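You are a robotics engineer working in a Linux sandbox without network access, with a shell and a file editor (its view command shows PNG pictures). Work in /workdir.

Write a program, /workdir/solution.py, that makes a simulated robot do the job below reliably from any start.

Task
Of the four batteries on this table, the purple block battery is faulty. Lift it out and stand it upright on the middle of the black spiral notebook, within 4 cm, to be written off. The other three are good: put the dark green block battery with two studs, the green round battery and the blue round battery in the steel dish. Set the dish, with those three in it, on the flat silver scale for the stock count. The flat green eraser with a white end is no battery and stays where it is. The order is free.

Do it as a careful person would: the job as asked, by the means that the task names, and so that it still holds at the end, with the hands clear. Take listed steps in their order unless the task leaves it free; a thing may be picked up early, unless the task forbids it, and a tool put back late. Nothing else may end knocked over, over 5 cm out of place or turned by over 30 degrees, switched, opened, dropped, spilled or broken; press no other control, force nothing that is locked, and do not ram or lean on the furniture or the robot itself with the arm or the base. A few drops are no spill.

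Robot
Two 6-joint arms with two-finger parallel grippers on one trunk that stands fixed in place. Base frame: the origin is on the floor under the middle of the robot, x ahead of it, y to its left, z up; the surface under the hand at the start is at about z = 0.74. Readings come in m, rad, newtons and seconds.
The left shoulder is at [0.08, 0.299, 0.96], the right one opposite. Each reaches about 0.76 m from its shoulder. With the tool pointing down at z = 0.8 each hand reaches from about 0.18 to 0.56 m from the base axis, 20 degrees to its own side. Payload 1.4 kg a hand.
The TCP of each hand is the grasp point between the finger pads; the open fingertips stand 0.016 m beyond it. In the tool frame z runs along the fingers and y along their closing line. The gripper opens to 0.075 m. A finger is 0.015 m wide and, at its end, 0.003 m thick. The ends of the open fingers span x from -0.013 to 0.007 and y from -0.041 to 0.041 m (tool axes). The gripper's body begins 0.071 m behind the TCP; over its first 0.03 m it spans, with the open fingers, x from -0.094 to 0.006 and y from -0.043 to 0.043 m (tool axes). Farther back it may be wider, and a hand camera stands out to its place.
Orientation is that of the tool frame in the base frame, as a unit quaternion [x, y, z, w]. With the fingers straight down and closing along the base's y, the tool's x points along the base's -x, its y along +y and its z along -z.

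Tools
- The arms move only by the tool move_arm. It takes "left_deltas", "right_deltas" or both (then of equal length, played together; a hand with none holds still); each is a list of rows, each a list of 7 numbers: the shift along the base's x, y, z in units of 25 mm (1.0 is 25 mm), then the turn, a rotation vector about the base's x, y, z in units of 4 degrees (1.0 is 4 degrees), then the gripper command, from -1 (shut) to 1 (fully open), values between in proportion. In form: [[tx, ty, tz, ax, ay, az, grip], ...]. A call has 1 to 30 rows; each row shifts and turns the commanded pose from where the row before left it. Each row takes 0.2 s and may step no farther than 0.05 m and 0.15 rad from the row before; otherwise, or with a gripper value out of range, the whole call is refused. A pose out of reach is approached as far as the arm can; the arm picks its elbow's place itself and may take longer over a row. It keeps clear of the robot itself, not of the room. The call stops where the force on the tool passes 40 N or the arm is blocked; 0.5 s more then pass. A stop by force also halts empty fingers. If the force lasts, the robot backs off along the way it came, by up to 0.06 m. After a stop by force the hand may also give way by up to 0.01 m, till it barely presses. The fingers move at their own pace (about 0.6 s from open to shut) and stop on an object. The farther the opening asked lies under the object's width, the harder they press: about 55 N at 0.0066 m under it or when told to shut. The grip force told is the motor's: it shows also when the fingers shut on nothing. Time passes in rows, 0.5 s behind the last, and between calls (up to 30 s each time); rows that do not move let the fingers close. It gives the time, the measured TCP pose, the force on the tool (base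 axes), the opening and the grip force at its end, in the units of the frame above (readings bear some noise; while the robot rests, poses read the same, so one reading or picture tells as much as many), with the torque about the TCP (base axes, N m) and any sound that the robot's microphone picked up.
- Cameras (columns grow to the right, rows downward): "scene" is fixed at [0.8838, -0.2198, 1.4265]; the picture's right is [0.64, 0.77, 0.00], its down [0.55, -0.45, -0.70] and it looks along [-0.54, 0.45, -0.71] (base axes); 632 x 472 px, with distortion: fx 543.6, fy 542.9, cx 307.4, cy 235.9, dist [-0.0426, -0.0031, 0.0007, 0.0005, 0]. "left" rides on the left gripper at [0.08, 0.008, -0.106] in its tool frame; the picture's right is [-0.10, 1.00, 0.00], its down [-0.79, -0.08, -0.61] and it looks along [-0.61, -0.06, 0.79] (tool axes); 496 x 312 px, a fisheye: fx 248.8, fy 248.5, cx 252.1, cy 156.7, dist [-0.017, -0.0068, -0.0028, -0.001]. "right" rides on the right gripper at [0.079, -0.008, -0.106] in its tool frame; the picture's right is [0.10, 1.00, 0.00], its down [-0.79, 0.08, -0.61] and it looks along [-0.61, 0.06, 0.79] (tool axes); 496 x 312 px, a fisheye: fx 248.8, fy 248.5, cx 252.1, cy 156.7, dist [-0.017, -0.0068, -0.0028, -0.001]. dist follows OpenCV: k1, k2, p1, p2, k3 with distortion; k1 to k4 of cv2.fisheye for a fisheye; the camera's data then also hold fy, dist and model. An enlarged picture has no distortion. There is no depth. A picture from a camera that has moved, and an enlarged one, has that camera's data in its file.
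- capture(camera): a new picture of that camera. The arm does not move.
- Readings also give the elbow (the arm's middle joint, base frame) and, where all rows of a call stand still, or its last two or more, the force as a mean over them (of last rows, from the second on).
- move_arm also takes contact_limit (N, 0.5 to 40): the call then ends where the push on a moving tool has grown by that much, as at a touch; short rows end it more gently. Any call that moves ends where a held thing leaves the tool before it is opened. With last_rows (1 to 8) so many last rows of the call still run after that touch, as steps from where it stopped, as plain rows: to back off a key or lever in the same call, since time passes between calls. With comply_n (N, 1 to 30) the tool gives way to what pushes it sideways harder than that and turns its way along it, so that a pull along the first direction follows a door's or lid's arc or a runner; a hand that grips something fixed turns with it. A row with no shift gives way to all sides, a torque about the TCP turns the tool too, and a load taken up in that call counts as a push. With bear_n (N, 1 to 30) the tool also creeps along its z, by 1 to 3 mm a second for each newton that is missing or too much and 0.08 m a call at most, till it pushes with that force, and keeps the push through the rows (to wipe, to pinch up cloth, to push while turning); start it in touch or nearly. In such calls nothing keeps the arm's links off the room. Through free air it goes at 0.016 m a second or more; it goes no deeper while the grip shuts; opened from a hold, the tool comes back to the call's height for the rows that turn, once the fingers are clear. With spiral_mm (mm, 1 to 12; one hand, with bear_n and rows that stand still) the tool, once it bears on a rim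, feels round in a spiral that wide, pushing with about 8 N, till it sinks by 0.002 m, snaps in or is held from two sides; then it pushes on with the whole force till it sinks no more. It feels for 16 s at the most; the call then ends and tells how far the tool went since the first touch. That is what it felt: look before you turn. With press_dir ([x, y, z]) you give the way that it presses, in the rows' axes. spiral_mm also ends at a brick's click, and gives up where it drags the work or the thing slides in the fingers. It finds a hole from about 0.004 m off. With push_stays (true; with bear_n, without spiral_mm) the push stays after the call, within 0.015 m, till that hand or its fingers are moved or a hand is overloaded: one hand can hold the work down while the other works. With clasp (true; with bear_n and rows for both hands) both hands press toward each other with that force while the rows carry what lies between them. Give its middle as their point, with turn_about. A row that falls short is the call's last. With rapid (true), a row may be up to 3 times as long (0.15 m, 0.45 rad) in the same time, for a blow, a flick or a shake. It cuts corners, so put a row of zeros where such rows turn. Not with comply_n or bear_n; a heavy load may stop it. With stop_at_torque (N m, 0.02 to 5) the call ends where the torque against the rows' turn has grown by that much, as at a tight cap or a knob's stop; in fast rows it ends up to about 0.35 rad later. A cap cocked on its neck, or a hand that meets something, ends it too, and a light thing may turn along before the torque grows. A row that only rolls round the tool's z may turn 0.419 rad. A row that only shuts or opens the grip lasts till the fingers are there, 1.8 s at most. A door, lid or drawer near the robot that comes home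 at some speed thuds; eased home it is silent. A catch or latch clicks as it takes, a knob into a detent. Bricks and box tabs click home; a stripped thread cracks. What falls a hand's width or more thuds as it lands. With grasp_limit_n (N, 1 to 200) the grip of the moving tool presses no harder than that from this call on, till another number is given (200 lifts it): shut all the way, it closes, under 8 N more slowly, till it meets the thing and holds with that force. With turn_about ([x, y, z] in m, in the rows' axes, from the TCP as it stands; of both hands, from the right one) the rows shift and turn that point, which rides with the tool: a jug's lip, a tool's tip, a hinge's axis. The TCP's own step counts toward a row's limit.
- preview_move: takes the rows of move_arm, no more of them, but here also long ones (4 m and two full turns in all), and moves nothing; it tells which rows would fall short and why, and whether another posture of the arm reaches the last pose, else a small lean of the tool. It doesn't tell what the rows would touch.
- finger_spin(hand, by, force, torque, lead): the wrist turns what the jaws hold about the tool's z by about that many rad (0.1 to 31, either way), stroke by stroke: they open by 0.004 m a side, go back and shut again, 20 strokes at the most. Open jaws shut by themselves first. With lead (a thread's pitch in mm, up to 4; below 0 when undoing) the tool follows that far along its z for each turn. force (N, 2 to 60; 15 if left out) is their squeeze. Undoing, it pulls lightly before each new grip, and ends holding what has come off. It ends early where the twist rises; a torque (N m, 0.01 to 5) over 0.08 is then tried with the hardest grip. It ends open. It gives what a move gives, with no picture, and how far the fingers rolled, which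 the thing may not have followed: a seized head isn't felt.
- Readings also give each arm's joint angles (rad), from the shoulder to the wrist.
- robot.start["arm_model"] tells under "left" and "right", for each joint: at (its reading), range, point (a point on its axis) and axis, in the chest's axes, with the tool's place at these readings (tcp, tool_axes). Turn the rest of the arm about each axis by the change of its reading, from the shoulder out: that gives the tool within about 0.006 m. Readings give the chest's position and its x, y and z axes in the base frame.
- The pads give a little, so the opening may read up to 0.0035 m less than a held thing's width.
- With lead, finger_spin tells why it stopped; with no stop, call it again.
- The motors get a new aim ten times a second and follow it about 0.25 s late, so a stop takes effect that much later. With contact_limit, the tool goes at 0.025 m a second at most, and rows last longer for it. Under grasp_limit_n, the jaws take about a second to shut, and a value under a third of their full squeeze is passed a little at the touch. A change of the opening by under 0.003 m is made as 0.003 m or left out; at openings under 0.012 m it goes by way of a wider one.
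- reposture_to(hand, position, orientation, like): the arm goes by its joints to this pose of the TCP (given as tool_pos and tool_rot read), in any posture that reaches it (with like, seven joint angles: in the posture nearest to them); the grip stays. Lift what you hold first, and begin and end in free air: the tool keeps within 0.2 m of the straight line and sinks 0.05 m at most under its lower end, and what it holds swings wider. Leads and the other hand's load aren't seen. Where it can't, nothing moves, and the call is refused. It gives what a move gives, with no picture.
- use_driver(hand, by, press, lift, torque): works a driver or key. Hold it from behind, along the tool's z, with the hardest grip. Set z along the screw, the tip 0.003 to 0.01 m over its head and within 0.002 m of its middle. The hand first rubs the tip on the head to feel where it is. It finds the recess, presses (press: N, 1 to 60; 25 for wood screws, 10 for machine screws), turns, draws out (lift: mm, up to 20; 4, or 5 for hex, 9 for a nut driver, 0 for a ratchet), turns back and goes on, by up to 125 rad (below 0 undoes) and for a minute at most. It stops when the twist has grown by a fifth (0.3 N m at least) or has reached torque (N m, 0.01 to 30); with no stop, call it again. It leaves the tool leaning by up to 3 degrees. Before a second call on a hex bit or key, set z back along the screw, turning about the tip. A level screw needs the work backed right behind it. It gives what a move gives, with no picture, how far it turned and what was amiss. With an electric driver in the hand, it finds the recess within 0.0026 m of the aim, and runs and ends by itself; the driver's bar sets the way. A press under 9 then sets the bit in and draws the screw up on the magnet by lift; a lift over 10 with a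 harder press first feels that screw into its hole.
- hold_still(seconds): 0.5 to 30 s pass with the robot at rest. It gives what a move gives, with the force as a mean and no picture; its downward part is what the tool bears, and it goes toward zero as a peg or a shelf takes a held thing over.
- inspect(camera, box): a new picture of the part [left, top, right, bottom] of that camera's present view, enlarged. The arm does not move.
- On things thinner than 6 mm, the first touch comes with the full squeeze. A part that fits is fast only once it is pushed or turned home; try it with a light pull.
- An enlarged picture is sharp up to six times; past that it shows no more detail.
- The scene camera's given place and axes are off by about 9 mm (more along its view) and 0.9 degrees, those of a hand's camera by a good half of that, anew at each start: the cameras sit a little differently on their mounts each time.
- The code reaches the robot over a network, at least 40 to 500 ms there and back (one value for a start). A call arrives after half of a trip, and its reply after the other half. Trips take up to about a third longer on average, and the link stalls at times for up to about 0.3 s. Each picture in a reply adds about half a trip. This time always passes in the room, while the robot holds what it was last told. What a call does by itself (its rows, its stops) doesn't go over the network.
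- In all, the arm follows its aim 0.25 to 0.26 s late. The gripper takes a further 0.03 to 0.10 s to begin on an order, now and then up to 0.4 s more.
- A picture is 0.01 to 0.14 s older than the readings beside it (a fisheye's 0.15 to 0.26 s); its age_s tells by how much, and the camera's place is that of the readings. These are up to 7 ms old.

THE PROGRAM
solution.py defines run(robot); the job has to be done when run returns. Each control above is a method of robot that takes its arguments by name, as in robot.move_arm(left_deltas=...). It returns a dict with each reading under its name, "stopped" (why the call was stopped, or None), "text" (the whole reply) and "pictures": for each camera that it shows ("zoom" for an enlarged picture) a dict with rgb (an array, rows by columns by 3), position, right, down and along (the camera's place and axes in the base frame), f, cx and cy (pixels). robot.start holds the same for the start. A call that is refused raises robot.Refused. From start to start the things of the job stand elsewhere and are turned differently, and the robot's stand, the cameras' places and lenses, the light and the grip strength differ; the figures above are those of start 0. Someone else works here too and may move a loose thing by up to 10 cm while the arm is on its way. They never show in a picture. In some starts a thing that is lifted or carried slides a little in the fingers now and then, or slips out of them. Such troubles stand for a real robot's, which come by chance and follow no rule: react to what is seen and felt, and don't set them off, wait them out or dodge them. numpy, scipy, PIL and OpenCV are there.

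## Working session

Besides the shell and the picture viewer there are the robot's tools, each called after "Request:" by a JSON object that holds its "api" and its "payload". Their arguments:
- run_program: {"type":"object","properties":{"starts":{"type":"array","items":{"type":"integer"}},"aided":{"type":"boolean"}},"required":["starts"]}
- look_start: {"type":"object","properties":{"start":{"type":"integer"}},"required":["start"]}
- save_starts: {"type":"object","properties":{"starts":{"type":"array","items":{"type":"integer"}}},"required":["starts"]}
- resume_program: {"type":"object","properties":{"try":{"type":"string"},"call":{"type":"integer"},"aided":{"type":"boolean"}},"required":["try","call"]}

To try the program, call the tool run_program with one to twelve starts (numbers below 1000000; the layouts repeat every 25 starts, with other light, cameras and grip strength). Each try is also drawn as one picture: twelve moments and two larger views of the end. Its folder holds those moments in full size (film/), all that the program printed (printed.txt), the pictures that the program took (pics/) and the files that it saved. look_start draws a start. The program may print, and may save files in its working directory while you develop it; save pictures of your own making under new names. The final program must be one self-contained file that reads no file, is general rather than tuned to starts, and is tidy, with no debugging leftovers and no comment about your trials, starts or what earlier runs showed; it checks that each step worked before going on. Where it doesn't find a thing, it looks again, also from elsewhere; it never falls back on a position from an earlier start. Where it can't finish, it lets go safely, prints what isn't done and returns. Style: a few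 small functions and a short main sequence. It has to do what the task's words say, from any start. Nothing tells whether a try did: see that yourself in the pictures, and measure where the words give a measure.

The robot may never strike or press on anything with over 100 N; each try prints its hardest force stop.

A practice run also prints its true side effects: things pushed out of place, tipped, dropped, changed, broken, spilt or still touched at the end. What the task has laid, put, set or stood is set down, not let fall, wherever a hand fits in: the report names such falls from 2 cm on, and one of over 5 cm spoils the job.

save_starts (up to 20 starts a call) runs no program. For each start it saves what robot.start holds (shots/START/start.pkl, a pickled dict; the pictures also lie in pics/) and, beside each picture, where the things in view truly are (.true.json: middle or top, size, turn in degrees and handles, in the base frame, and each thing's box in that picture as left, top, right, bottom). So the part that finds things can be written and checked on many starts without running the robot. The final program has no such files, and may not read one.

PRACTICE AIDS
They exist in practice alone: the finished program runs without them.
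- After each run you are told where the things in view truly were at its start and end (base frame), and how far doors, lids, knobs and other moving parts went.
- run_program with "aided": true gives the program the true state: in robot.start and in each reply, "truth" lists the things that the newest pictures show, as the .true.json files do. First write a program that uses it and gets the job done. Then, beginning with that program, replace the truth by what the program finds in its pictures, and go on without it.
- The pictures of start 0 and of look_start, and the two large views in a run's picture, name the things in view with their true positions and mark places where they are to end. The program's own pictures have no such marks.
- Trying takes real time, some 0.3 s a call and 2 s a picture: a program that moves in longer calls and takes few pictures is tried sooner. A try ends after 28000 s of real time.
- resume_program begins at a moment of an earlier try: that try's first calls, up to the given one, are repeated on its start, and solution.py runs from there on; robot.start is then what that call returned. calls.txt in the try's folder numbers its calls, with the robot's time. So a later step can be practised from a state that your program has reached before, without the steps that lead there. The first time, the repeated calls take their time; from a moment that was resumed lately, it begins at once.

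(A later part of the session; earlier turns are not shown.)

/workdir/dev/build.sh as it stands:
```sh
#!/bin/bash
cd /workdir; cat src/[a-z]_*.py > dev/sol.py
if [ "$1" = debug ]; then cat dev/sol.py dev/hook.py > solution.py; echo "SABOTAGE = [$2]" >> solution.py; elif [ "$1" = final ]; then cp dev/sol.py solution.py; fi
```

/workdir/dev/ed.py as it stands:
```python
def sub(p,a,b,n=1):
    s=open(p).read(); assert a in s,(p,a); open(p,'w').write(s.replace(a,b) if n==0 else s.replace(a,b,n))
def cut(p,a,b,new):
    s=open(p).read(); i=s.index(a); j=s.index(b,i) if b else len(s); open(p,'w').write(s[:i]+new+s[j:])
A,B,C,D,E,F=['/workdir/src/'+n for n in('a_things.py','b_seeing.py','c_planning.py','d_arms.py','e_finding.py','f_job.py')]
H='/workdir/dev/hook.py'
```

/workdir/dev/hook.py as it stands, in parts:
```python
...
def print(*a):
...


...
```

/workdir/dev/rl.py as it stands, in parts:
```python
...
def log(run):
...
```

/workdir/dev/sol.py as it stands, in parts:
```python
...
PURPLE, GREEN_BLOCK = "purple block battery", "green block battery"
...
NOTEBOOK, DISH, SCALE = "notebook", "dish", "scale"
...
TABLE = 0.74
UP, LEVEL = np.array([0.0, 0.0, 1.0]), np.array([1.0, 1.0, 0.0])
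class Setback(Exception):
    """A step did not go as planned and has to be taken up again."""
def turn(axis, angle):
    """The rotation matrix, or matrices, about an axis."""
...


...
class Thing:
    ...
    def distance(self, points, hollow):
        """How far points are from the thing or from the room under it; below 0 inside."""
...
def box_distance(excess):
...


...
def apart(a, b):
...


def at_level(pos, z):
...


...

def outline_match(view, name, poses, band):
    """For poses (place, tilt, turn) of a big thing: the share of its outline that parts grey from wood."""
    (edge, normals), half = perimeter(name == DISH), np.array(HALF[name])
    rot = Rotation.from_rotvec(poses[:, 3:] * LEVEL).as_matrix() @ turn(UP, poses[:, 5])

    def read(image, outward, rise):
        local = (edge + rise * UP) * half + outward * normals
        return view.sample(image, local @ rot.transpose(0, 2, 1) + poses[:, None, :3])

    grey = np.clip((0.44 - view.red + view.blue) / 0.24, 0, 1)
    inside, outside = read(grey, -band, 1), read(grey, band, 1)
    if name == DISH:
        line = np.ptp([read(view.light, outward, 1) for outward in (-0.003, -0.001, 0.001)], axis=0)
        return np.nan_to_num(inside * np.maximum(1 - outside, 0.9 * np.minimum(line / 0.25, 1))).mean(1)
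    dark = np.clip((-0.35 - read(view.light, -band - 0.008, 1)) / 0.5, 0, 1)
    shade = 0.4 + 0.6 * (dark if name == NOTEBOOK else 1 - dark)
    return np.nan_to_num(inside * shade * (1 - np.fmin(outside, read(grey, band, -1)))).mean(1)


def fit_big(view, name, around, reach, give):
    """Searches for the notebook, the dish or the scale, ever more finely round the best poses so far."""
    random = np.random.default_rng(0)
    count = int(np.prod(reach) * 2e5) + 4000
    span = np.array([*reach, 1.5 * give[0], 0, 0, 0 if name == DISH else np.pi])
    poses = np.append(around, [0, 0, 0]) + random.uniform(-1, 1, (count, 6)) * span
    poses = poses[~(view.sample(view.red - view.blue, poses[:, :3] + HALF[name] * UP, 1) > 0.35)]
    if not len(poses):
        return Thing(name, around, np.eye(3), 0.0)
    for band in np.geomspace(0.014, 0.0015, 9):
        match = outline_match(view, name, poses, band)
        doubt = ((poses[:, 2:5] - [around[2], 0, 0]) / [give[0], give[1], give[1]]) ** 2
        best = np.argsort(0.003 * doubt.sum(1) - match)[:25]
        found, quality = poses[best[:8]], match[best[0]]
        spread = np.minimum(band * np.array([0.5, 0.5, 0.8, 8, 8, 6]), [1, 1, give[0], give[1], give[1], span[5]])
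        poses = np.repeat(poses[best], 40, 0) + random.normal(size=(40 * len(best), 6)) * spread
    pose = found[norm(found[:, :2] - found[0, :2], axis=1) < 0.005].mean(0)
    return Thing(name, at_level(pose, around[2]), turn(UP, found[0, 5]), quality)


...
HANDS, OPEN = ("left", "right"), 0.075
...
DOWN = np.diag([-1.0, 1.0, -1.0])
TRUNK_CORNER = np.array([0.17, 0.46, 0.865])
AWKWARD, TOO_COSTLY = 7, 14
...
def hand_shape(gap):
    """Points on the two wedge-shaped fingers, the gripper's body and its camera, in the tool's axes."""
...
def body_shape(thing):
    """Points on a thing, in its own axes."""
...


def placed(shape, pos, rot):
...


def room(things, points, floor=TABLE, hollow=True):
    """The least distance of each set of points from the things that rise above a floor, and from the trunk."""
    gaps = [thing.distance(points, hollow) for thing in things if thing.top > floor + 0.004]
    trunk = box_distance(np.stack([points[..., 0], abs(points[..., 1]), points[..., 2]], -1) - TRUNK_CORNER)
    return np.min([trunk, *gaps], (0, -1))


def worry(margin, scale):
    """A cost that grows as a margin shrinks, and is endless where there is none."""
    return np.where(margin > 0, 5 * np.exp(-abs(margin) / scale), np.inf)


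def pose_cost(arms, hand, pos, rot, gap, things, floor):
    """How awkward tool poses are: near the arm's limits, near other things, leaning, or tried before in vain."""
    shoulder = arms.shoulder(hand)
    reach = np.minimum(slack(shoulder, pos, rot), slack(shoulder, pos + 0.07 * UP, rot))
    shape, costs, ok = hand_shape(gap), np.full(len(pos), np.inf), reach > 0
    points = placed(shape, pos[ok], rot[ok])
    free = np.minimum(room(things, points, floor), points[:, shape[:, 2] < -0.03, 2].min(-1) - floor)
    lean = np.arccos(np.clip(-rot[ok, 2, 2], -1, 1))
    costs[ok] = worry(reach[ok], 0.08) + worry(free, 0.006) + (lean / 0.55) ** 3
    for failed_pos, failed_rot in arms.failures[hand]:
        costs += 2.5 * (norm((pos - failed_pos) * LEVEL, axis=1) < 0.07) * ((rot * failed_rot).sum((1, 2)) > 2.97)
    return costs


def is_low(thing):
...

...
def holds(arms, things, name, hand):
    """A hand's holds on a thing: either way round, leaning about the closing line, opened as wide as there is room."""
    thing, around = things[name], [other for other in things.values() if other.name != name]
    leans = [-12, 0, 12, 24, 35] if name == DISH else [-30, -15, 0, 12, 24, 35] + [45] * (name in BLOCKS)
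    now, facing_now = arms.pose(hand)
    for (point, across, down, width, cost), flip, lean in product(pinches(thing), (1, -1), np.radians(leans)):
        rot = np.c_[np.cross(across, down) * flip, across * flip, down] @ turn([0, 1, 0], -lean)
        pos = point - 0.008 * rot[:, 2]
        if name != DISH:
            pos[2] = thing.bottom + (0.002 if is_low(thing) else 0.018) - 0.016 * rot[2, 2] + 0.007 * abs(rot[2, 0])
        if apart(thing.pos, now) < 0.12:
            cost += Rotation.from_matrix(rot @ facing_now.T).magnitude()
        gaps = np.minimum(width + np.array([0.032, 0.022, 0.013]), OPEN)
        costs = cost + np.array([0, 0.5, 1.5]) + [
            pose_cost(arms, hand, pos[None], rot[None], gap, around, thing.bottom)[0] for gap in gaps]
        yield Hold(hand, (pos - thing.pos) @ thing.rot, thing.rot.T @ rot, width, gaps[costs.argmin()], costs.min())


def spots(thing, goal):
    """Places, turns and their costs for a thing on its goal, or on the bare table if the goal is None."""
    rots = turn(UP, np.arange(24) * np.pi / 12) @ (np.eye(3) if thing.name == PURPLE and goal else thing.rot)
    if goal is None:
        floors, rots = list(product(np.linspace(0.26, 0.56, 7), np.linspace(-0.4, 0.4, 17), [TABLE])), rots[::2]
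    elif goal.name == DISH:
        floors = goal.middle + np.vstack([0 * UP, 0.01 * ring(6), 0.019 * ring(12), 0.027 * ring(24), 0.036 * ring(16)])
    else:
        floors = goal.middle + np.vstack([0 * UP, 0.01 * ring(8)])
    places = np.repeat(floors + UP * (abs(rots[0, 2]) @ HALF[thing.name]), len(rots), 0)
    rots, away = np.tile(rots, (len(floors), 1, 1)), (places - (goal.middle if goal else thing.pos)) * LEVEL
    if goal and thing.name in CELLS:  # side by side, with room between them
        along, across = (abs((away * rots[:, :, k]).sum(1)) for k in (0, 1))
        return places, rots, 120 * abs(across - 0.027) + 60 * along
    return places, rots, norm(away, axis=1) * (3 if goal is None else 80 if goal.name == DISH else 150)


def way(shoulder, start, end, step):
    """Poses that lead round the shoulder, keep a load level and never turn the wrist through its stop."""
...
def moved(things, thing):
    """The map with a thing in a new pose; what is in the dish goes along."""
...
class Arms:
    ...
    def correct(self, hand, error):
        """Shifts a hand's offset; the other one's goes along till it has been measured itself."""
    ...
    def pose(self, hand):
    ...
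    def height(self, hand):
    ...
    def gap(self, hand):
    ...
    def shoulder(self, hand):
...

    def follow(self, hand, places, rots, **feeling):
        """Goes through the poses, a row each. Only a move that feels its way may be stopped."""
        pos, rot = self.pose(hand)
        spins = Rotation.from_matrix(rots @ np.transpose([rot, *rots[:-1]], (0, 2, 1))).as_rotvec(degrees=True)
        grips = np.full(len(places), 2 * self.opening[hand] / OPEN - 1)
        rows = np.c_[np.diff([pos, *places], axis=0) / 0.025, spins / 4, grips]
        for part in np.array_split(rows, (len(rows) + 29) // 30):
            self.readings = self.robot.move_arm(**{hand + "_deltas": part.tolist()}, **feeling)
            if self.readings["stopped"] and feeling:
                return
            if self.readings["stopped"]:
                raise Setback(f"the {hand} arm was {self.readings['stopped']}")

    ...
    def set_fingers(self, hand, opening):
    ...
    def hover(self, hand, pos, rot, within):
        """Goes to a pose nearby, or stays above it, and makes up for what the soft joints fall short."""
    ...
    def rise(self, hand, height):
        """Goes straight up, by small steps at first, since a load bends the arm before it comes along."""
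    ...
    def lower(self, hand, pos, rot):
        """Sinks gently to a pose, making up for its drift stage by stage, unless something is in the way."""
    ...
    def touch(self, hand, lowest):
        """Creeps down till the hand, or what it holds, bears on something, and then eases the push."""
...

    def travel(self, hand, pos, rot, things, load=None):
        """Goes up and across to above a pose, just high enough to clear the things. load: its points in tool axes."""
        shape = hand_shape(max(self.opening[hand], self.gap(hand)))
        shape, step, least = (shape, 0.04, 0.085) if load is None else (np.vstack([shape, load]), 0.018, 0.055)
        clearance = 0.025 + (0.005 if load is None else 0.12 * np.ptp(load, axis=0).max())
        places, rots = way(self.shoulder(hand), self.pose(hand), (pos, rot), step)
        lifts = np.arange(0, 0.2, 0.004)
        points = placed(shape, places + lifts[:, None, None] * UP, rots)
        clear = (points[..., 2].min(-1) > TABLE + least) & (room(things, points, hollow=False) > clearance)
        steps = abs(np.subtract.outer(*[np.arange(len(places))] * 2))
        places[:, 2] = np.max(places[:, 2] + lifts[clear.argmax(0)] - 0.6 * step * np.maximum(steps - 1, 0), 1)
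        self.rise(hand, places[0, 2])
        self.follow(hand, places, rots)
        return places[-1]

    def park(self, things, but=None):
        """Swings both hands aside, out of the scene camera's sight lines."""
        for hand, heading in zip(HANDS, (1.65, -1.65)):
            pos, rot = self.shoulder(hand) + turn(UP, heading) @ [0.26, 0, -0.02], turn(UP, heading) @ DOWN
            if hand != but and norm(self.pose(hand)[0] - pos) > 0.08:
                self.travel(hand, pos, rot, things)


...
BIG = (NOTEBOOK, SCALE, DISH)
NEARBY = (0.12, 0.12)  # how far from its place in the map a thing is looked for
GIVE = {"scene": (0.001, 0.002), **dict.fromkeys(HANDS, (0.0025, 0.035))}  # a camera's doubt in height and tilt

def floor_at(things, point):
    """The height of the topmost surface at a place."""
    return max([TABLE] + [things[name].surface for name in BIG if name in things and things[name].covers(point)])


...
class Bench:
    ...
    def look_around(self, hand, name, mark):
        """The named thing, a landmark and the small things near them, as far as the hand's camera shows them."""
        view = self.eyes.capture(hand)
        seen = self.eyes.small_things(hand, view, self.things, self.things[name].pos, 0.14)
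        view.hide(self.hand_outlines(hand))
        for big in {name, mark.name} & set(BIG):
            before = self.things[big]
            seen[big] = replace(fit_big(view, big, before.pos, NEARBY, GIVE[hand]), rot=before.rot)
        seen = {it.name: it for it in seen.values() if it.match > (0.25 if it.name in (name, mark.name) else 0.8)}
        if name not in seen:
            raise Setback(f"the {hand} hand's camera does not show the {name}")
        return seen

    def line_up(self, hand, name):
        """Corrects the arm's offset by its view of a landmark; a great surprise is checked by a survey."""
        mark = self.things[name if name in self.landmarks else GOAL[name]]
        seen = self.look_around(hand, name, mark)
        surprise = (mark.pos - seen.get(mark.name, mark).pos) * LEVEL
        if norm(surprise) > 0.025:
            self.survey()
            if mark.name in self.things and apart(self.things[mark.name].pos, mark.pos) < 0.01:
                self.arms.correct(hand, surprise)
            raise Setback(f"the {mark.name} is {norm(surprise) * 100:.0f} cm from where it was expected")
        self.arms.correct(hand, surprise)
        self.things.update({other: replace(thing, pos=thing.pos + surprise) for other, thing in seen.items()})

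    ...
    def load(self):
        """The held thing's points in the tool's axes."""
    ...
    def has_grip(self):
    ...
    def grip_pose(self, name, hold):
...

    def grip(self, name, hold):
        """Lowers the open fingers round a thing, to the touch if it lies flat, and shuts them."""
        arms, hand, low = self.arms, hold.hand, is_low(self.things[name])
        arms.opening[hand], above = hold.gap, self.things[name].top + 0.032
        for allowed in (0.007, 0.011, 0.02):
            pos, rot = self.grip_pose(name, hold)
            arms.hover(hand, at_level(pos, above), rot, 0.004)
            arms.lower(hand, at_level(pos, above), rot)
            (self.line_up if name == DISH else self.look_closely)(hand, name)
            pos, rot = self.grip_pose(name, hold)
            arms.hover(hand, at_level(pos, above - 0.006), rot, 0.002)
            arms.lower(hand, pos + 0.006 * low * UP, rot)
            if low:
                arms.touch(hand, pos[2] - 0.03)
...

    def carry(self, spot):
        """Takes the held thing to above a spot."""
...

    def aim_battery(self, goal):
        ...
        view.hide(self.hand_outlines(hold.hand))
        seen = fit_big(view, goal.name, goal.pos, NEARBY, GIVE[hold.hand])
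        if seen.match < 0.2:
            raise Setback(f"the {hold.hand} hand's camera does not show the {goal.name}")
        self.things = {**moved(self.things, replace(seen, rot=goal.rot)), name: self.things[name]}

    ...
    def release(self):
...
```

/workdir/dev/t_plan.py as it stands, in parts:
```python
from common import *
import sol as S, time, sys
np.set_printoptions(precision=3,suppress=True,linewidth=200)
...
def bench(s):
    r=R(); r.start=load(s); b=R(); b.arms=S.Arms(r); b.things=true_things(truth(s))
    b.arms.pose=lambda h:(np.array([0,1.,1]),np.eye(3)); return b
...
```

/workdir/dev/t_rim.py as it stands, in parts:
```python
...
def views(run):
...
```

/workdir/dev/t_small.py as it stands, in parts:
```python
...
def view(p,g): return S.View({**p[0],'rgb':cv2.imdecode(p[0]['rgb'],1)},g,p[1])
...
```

```bash
cd /workdir/dev && python3 - <<'EOF'
from ed import *
sub(B,'''def outline_match(view, name, poses, band):
    """For poses (place, tilt, turn) of a big thing: the share of its outline that parts grey from wood."""''',
'''def outline_match(view, name, poses, band, line_worth):
    """For poses (place, tilt, turn) of a big thing: the share of its outline that parts grey from wood.

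    Where grey lies behind the dish, its rim still shows as a line of light, which counts with line_worth.
    """''')
sub(B,"np.maximum(1 - outside, 0.9 * np.minimum(line / 0.25, 1))","np.maximum(1 - outside, line_worth * np.minimum(line / 0.25, 1))")
sub(B,'''    for band in np.geomspace(0.014, 0.0015, 9):
        match = outline_match(view, name, poses, band)''','''    line_worth = 0.55 if view.fisheye and around[2] < TABLE + 0.03 else 0.9  # from close by its floor shows one too
    for band in np.geomspace(0.014, 0.0015, 9):
        match = outline_match(view, name, poses, band, line_worth)''')
sub(E,'''def floor_at(''','''def refind(view, hand, thing):
    """A big thing near its place in the map, in a hand's picture. The dish's rim also tells the camera's height."""
    give = (0.008, 0.05) if thing.name == DISH else GIVE[hand]
    return replace(fit_big(view, thing.name, thing.pos, NEARBY, give), rot=thing.rot)


def floor_at(''')
sub(F,'''        for big in {name, mark.name} & set(BIG):
            before = self.things[big]
            seen[big] = replace(fit_big(view, big, before.pos, NEARBY, GIVE[hand]), rot=before.rot)
''','''        seen.update({big: refind(view, hand, self.things[big]) for big in {name, mark.name} & set(BIG)})
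''')
sub(F,"        seen = fit_big(view, goal.name, goal.pos, NEARBY, GIVE[hold.hand])\n","        seen = refind(view, hold.hand, goal)\n")
sub(F,"moved(self.things, replace(seen, rot=goal.rot))","moved(self.things, seen)")
EOF
bash build.sh; cat > t_rim3.py <<'EOF'
"""refind in hand views against the reference fits, from several wrong guesses."""
from t_rim import *
from multiprocessing import Pool
ref=pickle.load(open('rim_ref.pkl','rb'))
OFF=[(0,0),(.012,-.01),(-.03,.02),(.07,.06),(-.02,-.09)]
def job(run):
    out=[]
    for i,h,p,v,c,pos,R,L in views(run):
        if (run,i) not in ref: continue
        fs=[S.refind(v,h,S.Thing(S.DISH,c+[*o,0],np.eye(3))) for o in OFF]
        out.append((run,i,[[S.apart(f.pos,ref[run,i][0][:3]),f.match] for f in fs]))
    return out
if __name__=='__main__':
    runs=sorted({r for r,i in ref}); res=[x for y in Pool(2).map(job,runs) for x in y]
    a=np.array([r[2] for r in res])
    for j,k in enumerate(OFF):
        print(k,(np.percentile(a[:,j,0],[50,75,90,95,100])*1e3).round(1),np.percentile(a[:,j,1],[0,5,50]).round(2),[(r[0][-3:],r[1],round(r[2][j][0]*1e3),round(r[2][j][1],2)) for r in res if r[2][j][0]>.005])
EOF
sed -i 's/^src=inspect.*$//' t_rim.py; time python3 t_rim3.py
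```

```text
(0, 0) [0.3 0.5 0.6 0.7 3.8] [0.54 0.57 0.67] []
(0.012, -0.01) [0.3 0.4 0.6 0.7 3.2] [0.54 0.58 0.68] []
(-0.03, 0.02) [0.3 0.4 0.6 0.8 1.8] [0.54 0.57 0.68] []
(0.07, 0.06) [0.3 0.4 0.6 0.7 4.4] [0.54 0.57 0.68] []
(-0.02, -0.09) [0.3 0.4 0.6 0.7 4.6] [0.54 0.57 0.68] []
real	1m37.498s
user	2m54.735s
sys	0m10.055s
```

```bash
cd /workdir/dev && cat > t_trunk.py <<'EOF'
from rl import *
import re
rows=[]
for d in sorted(glob.glob('/workdir/runs/0*')):
    try: L=pickle.load(open(d+'/log.pkl','rb'))
    except Exception: continue
    for i,(n,k,r,*_) in enumerate(L):
        if n!='move_arm': continue
        h='left' if 'left_deltas' in k else 'right'
        pos=np.array(r[h+'_tool_pos']); R=S.Rotation.from_quat(r[h+'_tool_rot']).as_matrix(); P=S.placed(S.hand_shape(r[h+'_finger_gap']),pos,R)
        g=S.box_distance(np.c_[P[:,0],abs(P[:,1]),P[:,2]]-[.17,.46,.885]); j=g.argmin()
        m=re.search(r"[^.;]*robot's[^.;]*",r['text'])
        if m: print('BLOCK',d[-12:],i+1,h,pos.round(3),'pt',j,P[j].round(3),round(g[j],3),m.group(0)[:150])
        else: rows.append((g[j],d[-12:],i+1,h,j,P[j].round(3)))
rows.sort(key=lambda r:r[0]); seen=set()
for r in rows[:400]:
    if r[1] not in seen: seen.add(r[1]); print(round(r[0],3),*r[1:])
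EOF
python3 t_trunk.py | head -50; python3 -c "
import sol as S; print(len(S.hand_shape(.075)))"
```

```text
BLOCK s/008_start4 63 right [ 0.301 -0.261  0.793] pt 98 [ 0.161 -0.261  0.868] -0.009 224]
right hand out of reach, approached as far as the arm can: row 12 (row 12: the arm would meet the robot's body
BLOCK s/008_start4 64 right [ 0.3   -0.261  0.793] pt 98 [ 0.161 -0.261  0.868] -0.009 224]
right hand out of reach, approached as far as the arm can: row 1 (row 1: the arm would meet the robot's body
BLOCK s/008_start4 65 right [ 0.3   -0.261  0.793] pt 98 [ 0.161 -0.261  0.869] -0.009 224]
right hand out of reach, approached as far as the arm can: row 1 (row 1: the arm would meet the robot's body
BLOCK s/008_start4 66 right [ 0.3   -0.261  0.793] pt 98 [ 0.161 -0.261  0.869] -0.009 224]
right hand out of reach, approached as far as the arm can: row 1 (row 1: the arm would meet the robot's body
BLOCK s/008_start4 67 right [ 0.3   -0.261  0.793] pt 98 [ 0.161 -0.261  0.868] -0.009 224]
right hand out of reach, approached as far as the arm can: row 1 (row 1: the arm would meet the robot's body
BLOCK s/008_start4 71 right [ 0.3   -0.264  0.793] pt 98 [ 0.161 -0.263  0.868] -0.009 224]
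right hand out of reach, approached as far as the arm can: row 1 (row 1: the arm would meet the robot's body
BLOCK s/008_start4 72 right [ 0.3   -0.264  0.793] pt 98 [ 0.161 -0.263  0.868] -0.009 224]
right hand out of reach, approached as far as the arm can: row 1 (row 1: the arm would meet the robot's body
BLOCK s/008_start4 73 right [ 0.3   -0.264  0.792] pt 98 [ 0.161 -0.263  0.868] -0.009 224]
right hand out of reach, approached as far as the arm can: row 1 (row 1: the arm would meet the robot's body
BLOCK s/008_start4 74 right [ 0.3   -0.264  0.792] pt 98 [ 0.161 -0.263  0.868] -0.009 224]
right hand out of reach, approached as far as the arm can: row 1 (row 1: the arm would meet the robot's body
BLOCK s/008_start4 75 right [ 0.3   -0.264  0.792] pt 98 [ 0.161 -0.263  0.868] -0.009 224]
right hand out of reach, approached as far as the arm can: row 1 (row 1: the arm would meet the robot's body
BLOCK s/008_start4 76 right [ 0.3   -0.264  0.792] pt 98 [ 0.161 -0.263  0.868] -0.009 224]
right hand out of reach, approached as far as the arm can: row 1 (row 1: the arm would meet the robot's body
BLOCK s/008_start4 80 right [ 0.3   -0.265  0.792] pt 98 [ 0.161 -0.265  0.868] -0.009 2242]
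right hand out of reach, approached as far as the arm can: row 1 (row 1: the arm would meet the robot's body
BLOCK s/008_start4 81 right [ 0.3   -0.265  0.792] pt 98 [ 0.161 -0.265  0.868] -0.009 2242]
right hand out of reach, approached as far as the arm can: row 1 (row 1: the arm would meet the robot's body
BLOCK s/008_start4 82 right [ 0.3   -0.265  0.792] pt 98 [ 0.161 -0.265  0.868] -0.009 2242]
right hand out of reach, approached as far as the arm can: row 1 (row 1: the arm would meet the robot's body
BLOCK s/008_start4 83 right [ 0.3   -0.265  0.792] pt 98 [ 0.161 -0.265  0.868] -0.009 2242]
right hand out of reach, approached as far as the arm can: row 1 (row 1: the arm would meet the robot's body
BLOCK s/008_start4 84 right [ 0.3   -0.265  0.792] pt 98 [ 0.161 -0.265  0.868] -0.009 2242]
right hand out of reach, approached as far as the arm can: row 1 (row 1: the arm would meet the robot's body
BLOCK s/008_start4 85 right [ 0.3   -0.265  0.792] pt 98 [ 0.161 -0.265  0.868] -0.009 2242]
right hand out of reach, approached as far as the arm can: row 1 (row 1: the arm would meet the robot's body
BLOCK s/008_start4 86 right [ 0.3   -0.265  0.792] pt 98 [ 0.161 -0.265  0.868] -0.009 2242]
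right hand out of reach, approached as far as the arm can: row 1 (row 1: the arm would meet the robot's body
BLOCK s/008_start4 87 right [ 0.3   -0.265  0.792] pt 98 [ 0.161 -0.265  0.868] -0.009 2242]
right hand out of reach, approached as far as the arm can: row 1 (row 1: the arm would meet the robot's body
BLOCK s/008_start4 88 right [ 0.3   -0.265  0.792] pt 98 [ 0.161 -0.265  0.868] -0.009 2242]
right hand out of reach, approached as far as the arm can: row 1 (row 1: the arm would meet the robot's body
BLOCK s/008_start4 89 right [ 0.3   -0.265  0.792] pt 98 [ 0.161 -0.265  0.868] -0.009 2242]
right hand out of reach, approached as far as the arm can: row 1 (row 1: the arm would meet the robot's body
BLOCK s/008_start4 90 right [ 0.3   -0.265  0.792] pt 98 [ 0.161 -0.265  0.868] -0.009 2242]
right hand out of reach, approached as far as the arm can: row 1 (row 1: the arm would meet the robot's body
BLOCK s/008_start4 143 right [ 0.286 -0.26   0.803] pt 97 [ 0.156 -0.261  0.855] -0.014 2231]
right hand out of reach, approached as far as the arm can: row 13 (row 13: the arm would meet the robot's body
BLOCK s/008_start4 144 right [ 0.286 -0.26   0.803] pt 97 [ 0.156 -0.261  0.855] -0.014 2231]
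right hand out of reach, approached as far as the arm can: row 1 (row 1: the arm would meet the robot's body
BLOCK s/008_start4 145 right [ 0.286 -0.26   0.802] pt 97 [ 0.156 -0.261  0.855] -0.014 2231]
right hand out of reach, approached as far as the arm can: row 1 (row 1: the arm would meet the robot's body
103Traceback (most recent call last):
  File "/workdir/dev/t_trunk.py", line 13, in <module>
    if m: print('BLOCK',d[-12:],i+1,h,pos.round(3),'pt',j,P[j].round(3),round(g[j],3),m.group(0)[:150])
          ~~~~~^^^^^^^^^^^^^^^^^^^^^^^^^^^^^^^^^^^^^^^^^^^^^^^^^^^^^^^^^^^^^^^^^^^^^^^^^^^^^^^^^^^^^^^^
BrokenPipeError: [Errno 32] Broken pipe
```

```bash
cd /workdir/dev && sed -i "s/if m: print('BLOCK'.*/if m:\n            if (d,j) not in B: B.add((d,j)); print('BLOCK',d[-12:],i+1,h,pos.round(3),R[:,2].round(2),R[:,0].round(2),'pt',j,P[j].round(3),round(g[j],3))/; s/^rows=\[\]/rows=[]; B=set()/; s/^        else: rows.append/        else: rows.append/" t_trunk.py && python3 t_trunk.py | cut -c1-150 | head -40
```

```text
BLOCK s/008_start4 63 right [ 0.301 -0.261  0.793] [ 0.41 -0.06 -0.91] [-0.9   0.13 -0.41] pt 98 [ 0.161 -0.261  0.868] -0.009
BLOCK s/008_start4 143 right [ 0.286 -0.26   0.803] [ 0.41 -0.06 -0.91] [-0.9   0.14 -0.41] pt 97 [ 0.156 -0.261  0.855] -0.014
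BLOCK 015_start227 113 left [ 0.226 -0.098  0.793] [-0.17 -0.36 -0.92] [ 0.4   0.82 -0.4 ] pt 9 [ 0.162 -0.123  0.867] -0.008
BLOCK 015_start227 203 left [ 0.222 -0.103  0.78 ] [-0.24 -0.53 -0.82] [ 0.36  0.73 -0.58] pt 10 [ 0.159 -0.123  0.878] -0.007
-0.02 s/008_start4 157 right 97 [ 0.15  -0.265  0.857]
-0.009 015_start227 153 left 9 [ 0.161 -0.122  0.865]
-0.008 /008_start19 57 right 70 [ 0.162 -0.083  0.865]
-0.007 /010_start15 56 right 101 [ 0.163 -0.069  0.878]
-0.006 /010_start17 59 right 97 [ 0.164 -0.213  0.876]
-0.006 /011_start11 25 left 101 [ 0.159 -0.089  0.879]
-0.006 014_start215 59 right 101 [ 0.164 -0.069  0.878]
-0.006 013_start140 199 right 101 [ 0.164 -0.069  0.878]
-0.006 014_start217 109 right 97 [ 0.164 -0.214  0.876]
-0.004 013_start135 117 right 102 [ 0.166 -0.288  0.877]
-0.003 012_start110 99 right 102 [ 0.167 -0.291  0.878]
-0.003 s/011_start5 196 left 10 [ 0.167 -0.201  0.82 ]
-0.002 014_start219 154 right 101 [ 0.165 -0.105  0.883]
-0.001 /011_start10 240 left 101 [ 0.169 -0.195  0.871]
0.002 013_start129 155 right 98 [ 0.172 -0.267  0.88 ]
0.002 012_start108 58 left 101 [ 0.172 -0.041  0.885]
0.002 /008_start16 229 right 101 [ 0.171 -0.222  0.886]
0.003 /010_start24 59 right 98 [ 0.173 -0.091  0.849]
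0.004 015_start233 74 left 101 [ 0.174 -0.045  0.883]
0.004 s/010_start4 73 right 98 [ 0.174 -0.263  0.876]
0.004 014_start216 103 left 97 [0.174 0.065 0.885]
0.005 012_start107 61 left 66 [ 0.175 -0.157  0.846]
0.006 015_start230 62 left 101 [0.176 0.082 0.875]
0.006 012_start105 62 left 101 [0.176 0.085 0.872]
0.006 013_start131 229 right 97 [ 0.176 -0.089  0.878]
0.006 /010_start16 98 left 97 [0.176 0.066 0.885]
0.006 /011_start13 102 left 102 [0.176 0.171 0.876]
0.007 s/010_start6 134 right 97 [ 0.177 -0.09   0.888]
0.008 s/011_start7 73 left 66 [ 0.178 -0.155  0.846]
0.008 /010_start19 95 right 86 [ 0.178 -0.134  0.851]
0.009 013_start138 124 left 102 [0.179 0.174 0.875]
0.009 014_start206 157 right 97 [ 0.179 -0.088  0.878]
0.011 012_start102 182 right 97 [ 0.175 -0.038  0.894]
0.011 /008_start12 137 right 102 [ 0.181 -0.197  0.849]
0.011 012_start113 20 left 97 [0.159 0.221 0.896]
0.011 012_start120 166 right 101 [ 0.174 -0.202  0.895]
```

```bash
cd /workdir/dev && python3 - <<'EOF'
from ed import *
# trunk in the arm's own frame
sub(C,"TRUNK_CORNER = np.array([0.17, 0.46, 0.865])","TRUNK_CORNER = np.array([0.17, 0.46, 0.878])")
cut(C,"def room(","def worry(",'''def room(things, points, floor=TABLE, hollow=True):
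    """The least distance of each set of points from the things that rise above a floor."""
    gaps = [thing.distance(points, hollow) for thing in things if thing.top > floor + 0.004]
    return np.min([np.ones(points.shape[:-1]), *gaps], (0, -1))


''')
sub(C,'''    free = np.minimum(room(things, points, floor), points[:, shape[:, 2] < -0.03, 2].min(-1) - floor)
''','''    over_floor = points[:, shape[:, 2] < -0.03, 2].min(-1) - floor
    free = np.min([room(things, points, floor), arms.room_from_trunk(hand, points), over_floor], 0)
''')
sub(D,'''    def follow(''','''    def room_from_trunk(self, hand, points):
        x, y, z = np.moveaxis(points - self.offset[hand], -1, 0)
        return box_distance(np.stack([x, abs(y), z], -1) - TRUNK_CORNER).min(-1)

    def follow(''')
# wider opening for the dish
sub(C,"gaps = np.minimum(width + np.array([0.032, 0.022, 0.013]), OPEN)","gaps = np.minimum(width + np.array([0.032, 0.022, 0.013]) + 0.008 * (name == DISH), OPEN)")
# relay spots within the used part of the table
cut(C,"def spots(","    elif goal.name == DISH",'''def bare_places(things):
    """Places on the table, within the part of it that the things on it show to be there."""
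    corners = np.vstack([placed(body_shape(thing), thing.pos, thing.rot) for thing in things.values()])
    grid = np.array(list(product(np.linspace(0.26, 0.56, 7), np.linspace(-0.4, 0.4, 17), [TABLE])))
    return grid[((grid > corners.min(0) + 0.02) & (grid < corners.max(0) - 0.02))[:, :2].all(1)]


def spots(things, thing, goal):
    """Places, turns and their costs for a thing on its goal, or on the bare table if the goal is None."""
    rots = turn(UP, np.arange(24) * np.pi / 12) @ (np.eye(3) if thing.name == PURPLE and goal else thing.rot)
    if goal is None:
        floors, rots = bare_places(things), rots[::2]
''')
sub(C,"spots(thing, goal)\n","spots(things, thing, goal)\n")
# travel: verify arrival
cut(D,"    def travel(","    def park(",'''    def route(self, hand, pos, rot, things, load):
        """Poses that lead up and across to above a pose, just high enough to clear the things and the trunk."""
        shape = hand_shape(max(self.opening[hand], self.gap(hand)))
        shape, step, least = (shape, 0.04, 0.085) if load is None else (np.vstack([shape, load]), 0.018, 0.055)
        clearance = 0.025 + (0.005 if load is None else 0.12 * np.ptp(load, axis=0).max())
        places, rots = way(self.shoulder(hand), self.pose(hand), (pos, rot), step)
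        lifts = np.arange(0, 0.2, 0.004)
        points = placed(shape, places + lifts[:, None, None] * UP, rots)
        free = np.minimum(room(things, points, hollow=False), self.room_from_trunk(hand, points))
        clear = (points[..., 2].min(-1) > TABLE + least) & (free > clearance)
        steps = abs(np.subtract.outer(*[np.arange(len(places))] * 2))
        places[:, 2] = np.max(places[:, 2] + lifts[clear.argmax(0)] - 0.6 * step * np.maximum(steps - 1, 0), 1)
        return places, rots

    def travel(self, hand, pos, rot, things, load=None):
        """Goes to above a pose, and tells where that is. load: the points of what it holds, in the tool's axes."""
        for _ in range(4):
            places, rots = self.route(hand, pos, rot, things, load)
            self.rise(hand, places[0, 2])
            self.follow(hand, places[1:], rots[1:])
            if apart(self.pose(hand)[0], pos) < 0.04:
                return places[-1]
        raise Setback(f"the {hand} arm does not get to where it was sent")

''')
# line_up: landmark needs a good match, offset bounded
sub(F,'''        seen = {it.name: it for it in seen.values() if it.match > (0.25 if it.name in (name, mark.name) else 0.8)}
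''','''        least = {mark.name: 0.45, name: 0.25}
        seen = {thing.name: thing for thing in seen.values() if thing.match > least.get(thing.name, 0.8)}
''')
sub(F,'''            if mark.name in self.things and apart(self.things[mark.name].pos, mark.pos) < 0.01:
                self.arms.correct(hand, surprise)
''','''            unmoved = mark.name in self.things and apart(self.things[mark.name].pos, mark.pos) < 0.01
            if unmoved and norm(self.arms.offset[hand] + surprise) < 0.08:
                self.arms.correct(hand, surprise)
''')
cut(F,"    def grip(","    def carry(",'''    def reach_down(self, name, hold):
        """Looks from just above a thing and lowers the fingers round it. Tells how far off they may then be.

        Round a flat thing they go down to the touch. Its height in the map is then set right, for an error in
        that height has put it in the wrong place in the slanting view.
        """
        arms, hand, low = self.arms, hold.hand, is_low(self.things[name])
        above, (pos, rot) = self.things[name].top + 0.032, self.grip_pose(name, hold)
        arms.hover(hand, at_level(pos, above), rot, 0.004)
        arms.lower(hand, at_level(pos, above), rot)
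        (self.line_up if name == DISH else self.look_closely)(hand, name)
        pos, rot = self.grip_pose(name, hold)
        arms.hover(hand, at_level(pos, above - 0.006), rot, 0.002)
        arms.lower(hand, pos + 0.006 * low * UP, rot)
        if not low:
            return arms.height(hand) - pos[2]
        arms.touch(hand, pos[2] - 0.03)
        miss = arms.height(hand) - pos[2] + 0.002
        self.things[name] = replace(self.things[name], pos=self.things[name].pos + miss * UP)
        return 2 * abs(miss)

    def grip(self, name, hold):
        """Shuts the fingers on a thing once they are well round it."""
        self.arms.opening[hold.hand] = hold.gap
        for allowed in (0.008, 0.012, 0.02):
            if self.reach_down(name, hold) < allowed:
                self.held = name, hold
                self.arms.set_fingers(hold.hand, 0)
                if self.has_grip():
                    return
                self.release()
                raise Setback(f"the fingers did not close on the {name}")
            self.arms.rise(hold.hand, self.things[name].top + 0.032)
        raise Setback(f"the fingers do not get down round the {name}")

''')
EOF
bash build.sh; sed -i 's/b.things=true_things(truth(s))/b.things=true_things(truth(s)); b.fallen=set(); b.arms.offset=dict.fromkeys(S.HANDS,np.array([float(os.environ.get("OX",0)),0,0]))/; s/^import sol as S, time, sys/import sol as S, time, sys, os/' t_plan.py
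(python3 t_plan.py 0 25 > /tmp/p0.txt &  OX=0.02 python3 t_plan.py 0 25 > /tmp/p1.txt; wait); cat /tmp/p0.txt | cut -c1-230; grep -E "FAIL|RELAY" /tmp/p1.txt | cut -c1-260
```

```text
 0 |pb l 12° w17+32 rm28/155 c0.2 |br l 24° w14+22 rm12/19 c2.7 |gr l 24° w14+32 rm25/18 c1.4 |gb l 15° w26+32 rm70/7 c4.6 |d l 14° w3+40 rm12/322 c0.9 3s
 1 |pb l 0° w17+32 rm48/202 c0.1 |br l 35° w14+32 rm16/13 c4.4 |gr l 35° w14+32 rm36/13 c4.1 |gb r 35° w17+32 rm24/9 c7.3 |d r 18° w3+40 rm12/445 c1.1 7s
 2 |pb l 12° w17+32 rm22/234 c0.2 |br r 12° w14+32 rm36/19 c0.8 |gr r 24° w14+32 rm46/18 c1.5 |gb r 24° w17+32 rm48/13 c3.8 |d r 14° w3+40 rm11/436 c1.0 4s
 3 |pb r 15° w17+32 rm10/144 c1.8 |br r 12° w14+32 rm27/19 c0.8 |gr r 12° w14+32 rm47/20 c0.7 |gb r 12° w26+32 rm107/7 c3.5 |d r 14° w3+40 rm12/328 c0.9 4s
 4 |pb l 12° w17+32 rm35/117 c0.2 |gr r 24° w14+32 rm47/18 c1.7 |br r RELAY 15° w14+22 rm11/53 c4.7 |br r 24° w14+32 rm101/17 c2.7 |gb r 24° w17+32 rm11/4 c7.5 |d r 14° w3+30 rm11/398 c1.4 13s
 5 |pb l 0° w17+32 rm55/145 c0.1 |br l 0° w14+32 rm55/12 c1.8 |gr l 12° w14+32 rm13/18 c1.1 |gb l 12° w26+32 rm64/8 c2.9 |d l 14° w3+40 rm12/320 c1.0 4s
 6 |pb l 0° w17+32 rm28/167 c0.1 |gr l 24° w14+32 rm64/17 c2.7 |gb l 35° w17+32 rm102/15 c4.6 |br l 35° w50+25 rm16/8 c13.3 |d l 14° w3+40 rm19/309 c1.2 4s
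 7 |pb l 15° w17+32 rm18/177 c0.5 |br l 12° w14+32 rm34/19 c0.7 |gr l 12° w14+32 rm67/19 c1.4 |gb l 15° w26+32 rm79/9 c4.7 |d l 14° w3+40 rm12/398 c1.1 4s
 8 |pb l 15° w17+32 rm57/263 c0.3 |br l 15° w14+32 rm14/3 c4.3 |gr l 24° w14+32 rm62/18 c1.5 |gb l 15° w17+32 rm67/4 c4.8 |d l 14° w3+40 rm12/387 c0.8 3s
 9 |pb l 12° w26+32 rm30/103 c1.3 |br r 12° w14+32 rm39/20 c1.0 |gr r 12° w14+32 rm84/12 c4.2 |gb r 24° w17+32 rm20/10 c4.3 |d r 14° w3+40 rm12/397 c0.9 3s
10 |pb l 0° w17+32 rm25/130 c0.1 |br r 0° w14+32 rm21/12 c1.3 |gr r 24° w14+32 rm39/19 c1.6 |gb r 24° w17+32 rm51/12 c3.6 |d r 14° w3+40 rm12/403 c0.8 4s
11 |pb r 30° w26+32 rm24/187 c4.0 |br r 0° w14+32 rm23/11 c1.1 |gr r 12° w14+32 rm42/18 c0.5 |gb r 0° w17+32 rm42/13 c4.0 |d r 14° w3+40 rm12/329 c0.8 3s
12 |pb l 0° w17+32 rm39/134 c0.0 |gb l 45° w17+32 rm44/24 c7.3 |d r 37° w3+40 rm32/511 c6.0 |gr r 24° w14+32 rm83/4 c5.2 |br r 24° w14+32 rm51/6 c6.3 36s
13 |pb l 15° w17+32 rm32/226 c0.4 |br l 12° w14+32 rm22/19 c0.8 |gr l 0° w14+32 rm20/12 c1.2 |gb l 12° w26+32 rm54/7 c3.2 |d r 14° w3+40 rm12/426 c0.9 3s
14 |pb l 15° w17+32 rm46/140 c0.5 |br l 24° w14+32 rm24/18 c1.9 |gr l 24° w14+32 rm33/18 c2.0 |gb r 35° w17+32 rm71/14 c5.6 |d r 14° w3+40 rm11/391 c1.0 3s
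15 |pb l 0° w17+32 rm22/143 c0.1 |gr r 12° w14+32 rm56/19 c1.0 |br l RELAY 30° w14+32 rm12/46 c4.9 |br l 24° w14+32 rm45/18 c1.9 |gb r 15° w17+32 rm45/4 c4.6 |d r 14° w3+40 rm12/405 c0.9 3s
16 |pb l 0° w26+32 rm20/82 c0.7 |br r 12° w14+13 rm9/19 c3.5 |gb r 15° w17+32 rm18/17 c1.8 |gr l RELAY 15° w14+32 rm25/34 c8.2 |gr r 0° w14+32 rm37/2 c6.2 |d r 14° w3+40 rm29/258 c0.2 3s
17 |pb l 12° w17+32 rm27/192 c0.2 |gr r 24° w14+32 rm30/17 c1.7 |gb r 15° w17+32 rm76/15 c4.5 |br r RELAY 15° w14+32 rm35/33 c12.3 |br r 35° w50+25 rm44/6 c10.3 |d r 14° w3+40 rm21/380 c0.3 12s
18 |pb l 0° w17+32 rm26/213 c0.1 |br l 24° w14+32 rm13/18 c2.1 |gr r 24° w14+32 rm46/18 c1.6 |gb l 35° w17+32 rm26/14 c5.2 |d r 14° w3+40 rm18/429 c0.5 3s
19 |pb l 0° w17+32 rm16/258 c0.3 |gr r 24° w14+32 rm42/18 c3.0 |br l RELAY 0° w14+32 rm9/27 c5.0 |br r 24° w14+32 rm29/17 c3.0 |gb l 35° w26+32 rm21/8 c6.3 |d r 18° w3+30 rm12/553 c1.6 4s
20 |pb l 0° w17+32 rm21/89 c0.2 |br l 24° w14+32 rm14/19 c2.0 |gr l 24° w14+32 rm68/17 c1.6 |gb l 24° w17+32 rm80/4 c4.8 |d r 14° w3+40 rm12/394 c0.9 3s
21 |pb l 0° w17+32 rm35/209 c0.1 |br r 12° w14+32 rm27/20 c0.9 |gr r 24° w14+32 rm54/17 c1.6 |gb r 24° w26+32 rm63/9 c3.5 |d r 14° w3+40 rm12/441 c0.9 3s
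22 |pb l 35° w26+32 rm16/155 c3.8 |br r 12° w14+32 rm11/20 c1.5 |gr r 12° w14+32 rm67/19 c1.0 |gb r 12° w17+32 rm58/8 c3.6 |d r 14° w3+40 rm12/409 c0.9 4s
23 |pb l 0° w17+32 rm64/113 c0.1 |br r 24° w14+32 rm16/18 c2.1 |gr r 24° w14+32 rm59/18 c1.4 |gb r 24° w17+32 rm70/4 c5.0 |d r 14° w3+40 rm11/370 c1.0 3s
24 |pb l 0° w17+32 rm59/182 c0.1 |gb r 35° w17+32 rm30/36 c2.9 |gr l RELAY 15° w14+32 rm72/112 c7.5 |gr r 24° w14+32 rm98/5 c5.5 |br r RELAY 12° w14+32 rm78/89 c8.2 |br r 24° w14+32 rm100/5 c6.2 |d r 18° w3+30 rm7/415 c2.5 21s
 6 |pb l 0° w17+32 rm28/167 c0.1 |gr l 24° w14+32 rm64/17 c1.6 |gb l 15° w17+32 rm104/14 c4.7 |br r RELAY 15° w14+32 rm20/76 c9.2 |br l 35° w14+32 rm63/12 c7.2 |d l 14° w3+40 rm11/334 c1.2 12s
 8 |pb l 15° w17+32 rm57/263 c0.4 |gr l 12° w14+32 rm45/18 c0.5 |gb l 15° w17+32 rm67/14 c3.1 |br l RELAY 15° w14+32 rm14/33 c11.4 |br l 0° w14+32 rm53/2 c9.4 |d l 18° w3+40 rm21/373 c0.6 16s
15 |pb l 12° w17+32 rm24/137 c0.9 |gr r 12° w14+32 rm56/19 c0.8 |gb r 15° w17+32 rm33/13 c2.9 |br l RELAY 30° w14+32 rm64/6 c8.4 |br l 15° w14+32 rm37/4 c6.4 |d r 14° w3+40 rm12/435 c0.9 4s
16 |pb l 12° w26+32 rm19/110 c0.9 |br r 12° w14+13 rm7/19 c4.5 |gb r 15° w17+32 rm18/17 c2.3 |gr r RELAY 30° w14+32 rm10/19 c8.1 |gr r 0° w14+32 rm22/2 c6.1 |d r 14° w3+40 rm29/255 c0.2 3s
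17 |pb l 12° w17+32 rm27/192 c0.2 |gr r 24° w14+32 rm30/18 c1.5 |gb r 15° w17+32 rm76/16 c3.7 |br r RELAY 30° w14+32 rm7/44 c9.3 |br r 35° w14+32 rm62/10 c7.3 |d r 14° w3+40 rm15/483 c0.6 11s
19 |pb l 15° w17+32 rm13/194 c1.1 |gr l 15° w14+32 rm34/3 c5.0 |gb r 24° w17+32 rm21/14 c3.5 |br r RELAY 30° w14+32 rm18/1 c11.2 |br l 35° w14+32 rm70/7 c9.2 |d r 14° w3+40 rm21/524 c0.3 12s
24 |pb l 0° w17+32 rm59/155 c0.0 |br r 15° w14+32 rm12/5 c4.5 |gb r 24° w17+32 rm30/17 c3.4 |gr l RELAY 15° w14+32 rm105/33 c8.3 |gr r 24° w14+32 rm80/3 c6.3 |d r 14° w3+40 rm11/437 c0.9 6s
```

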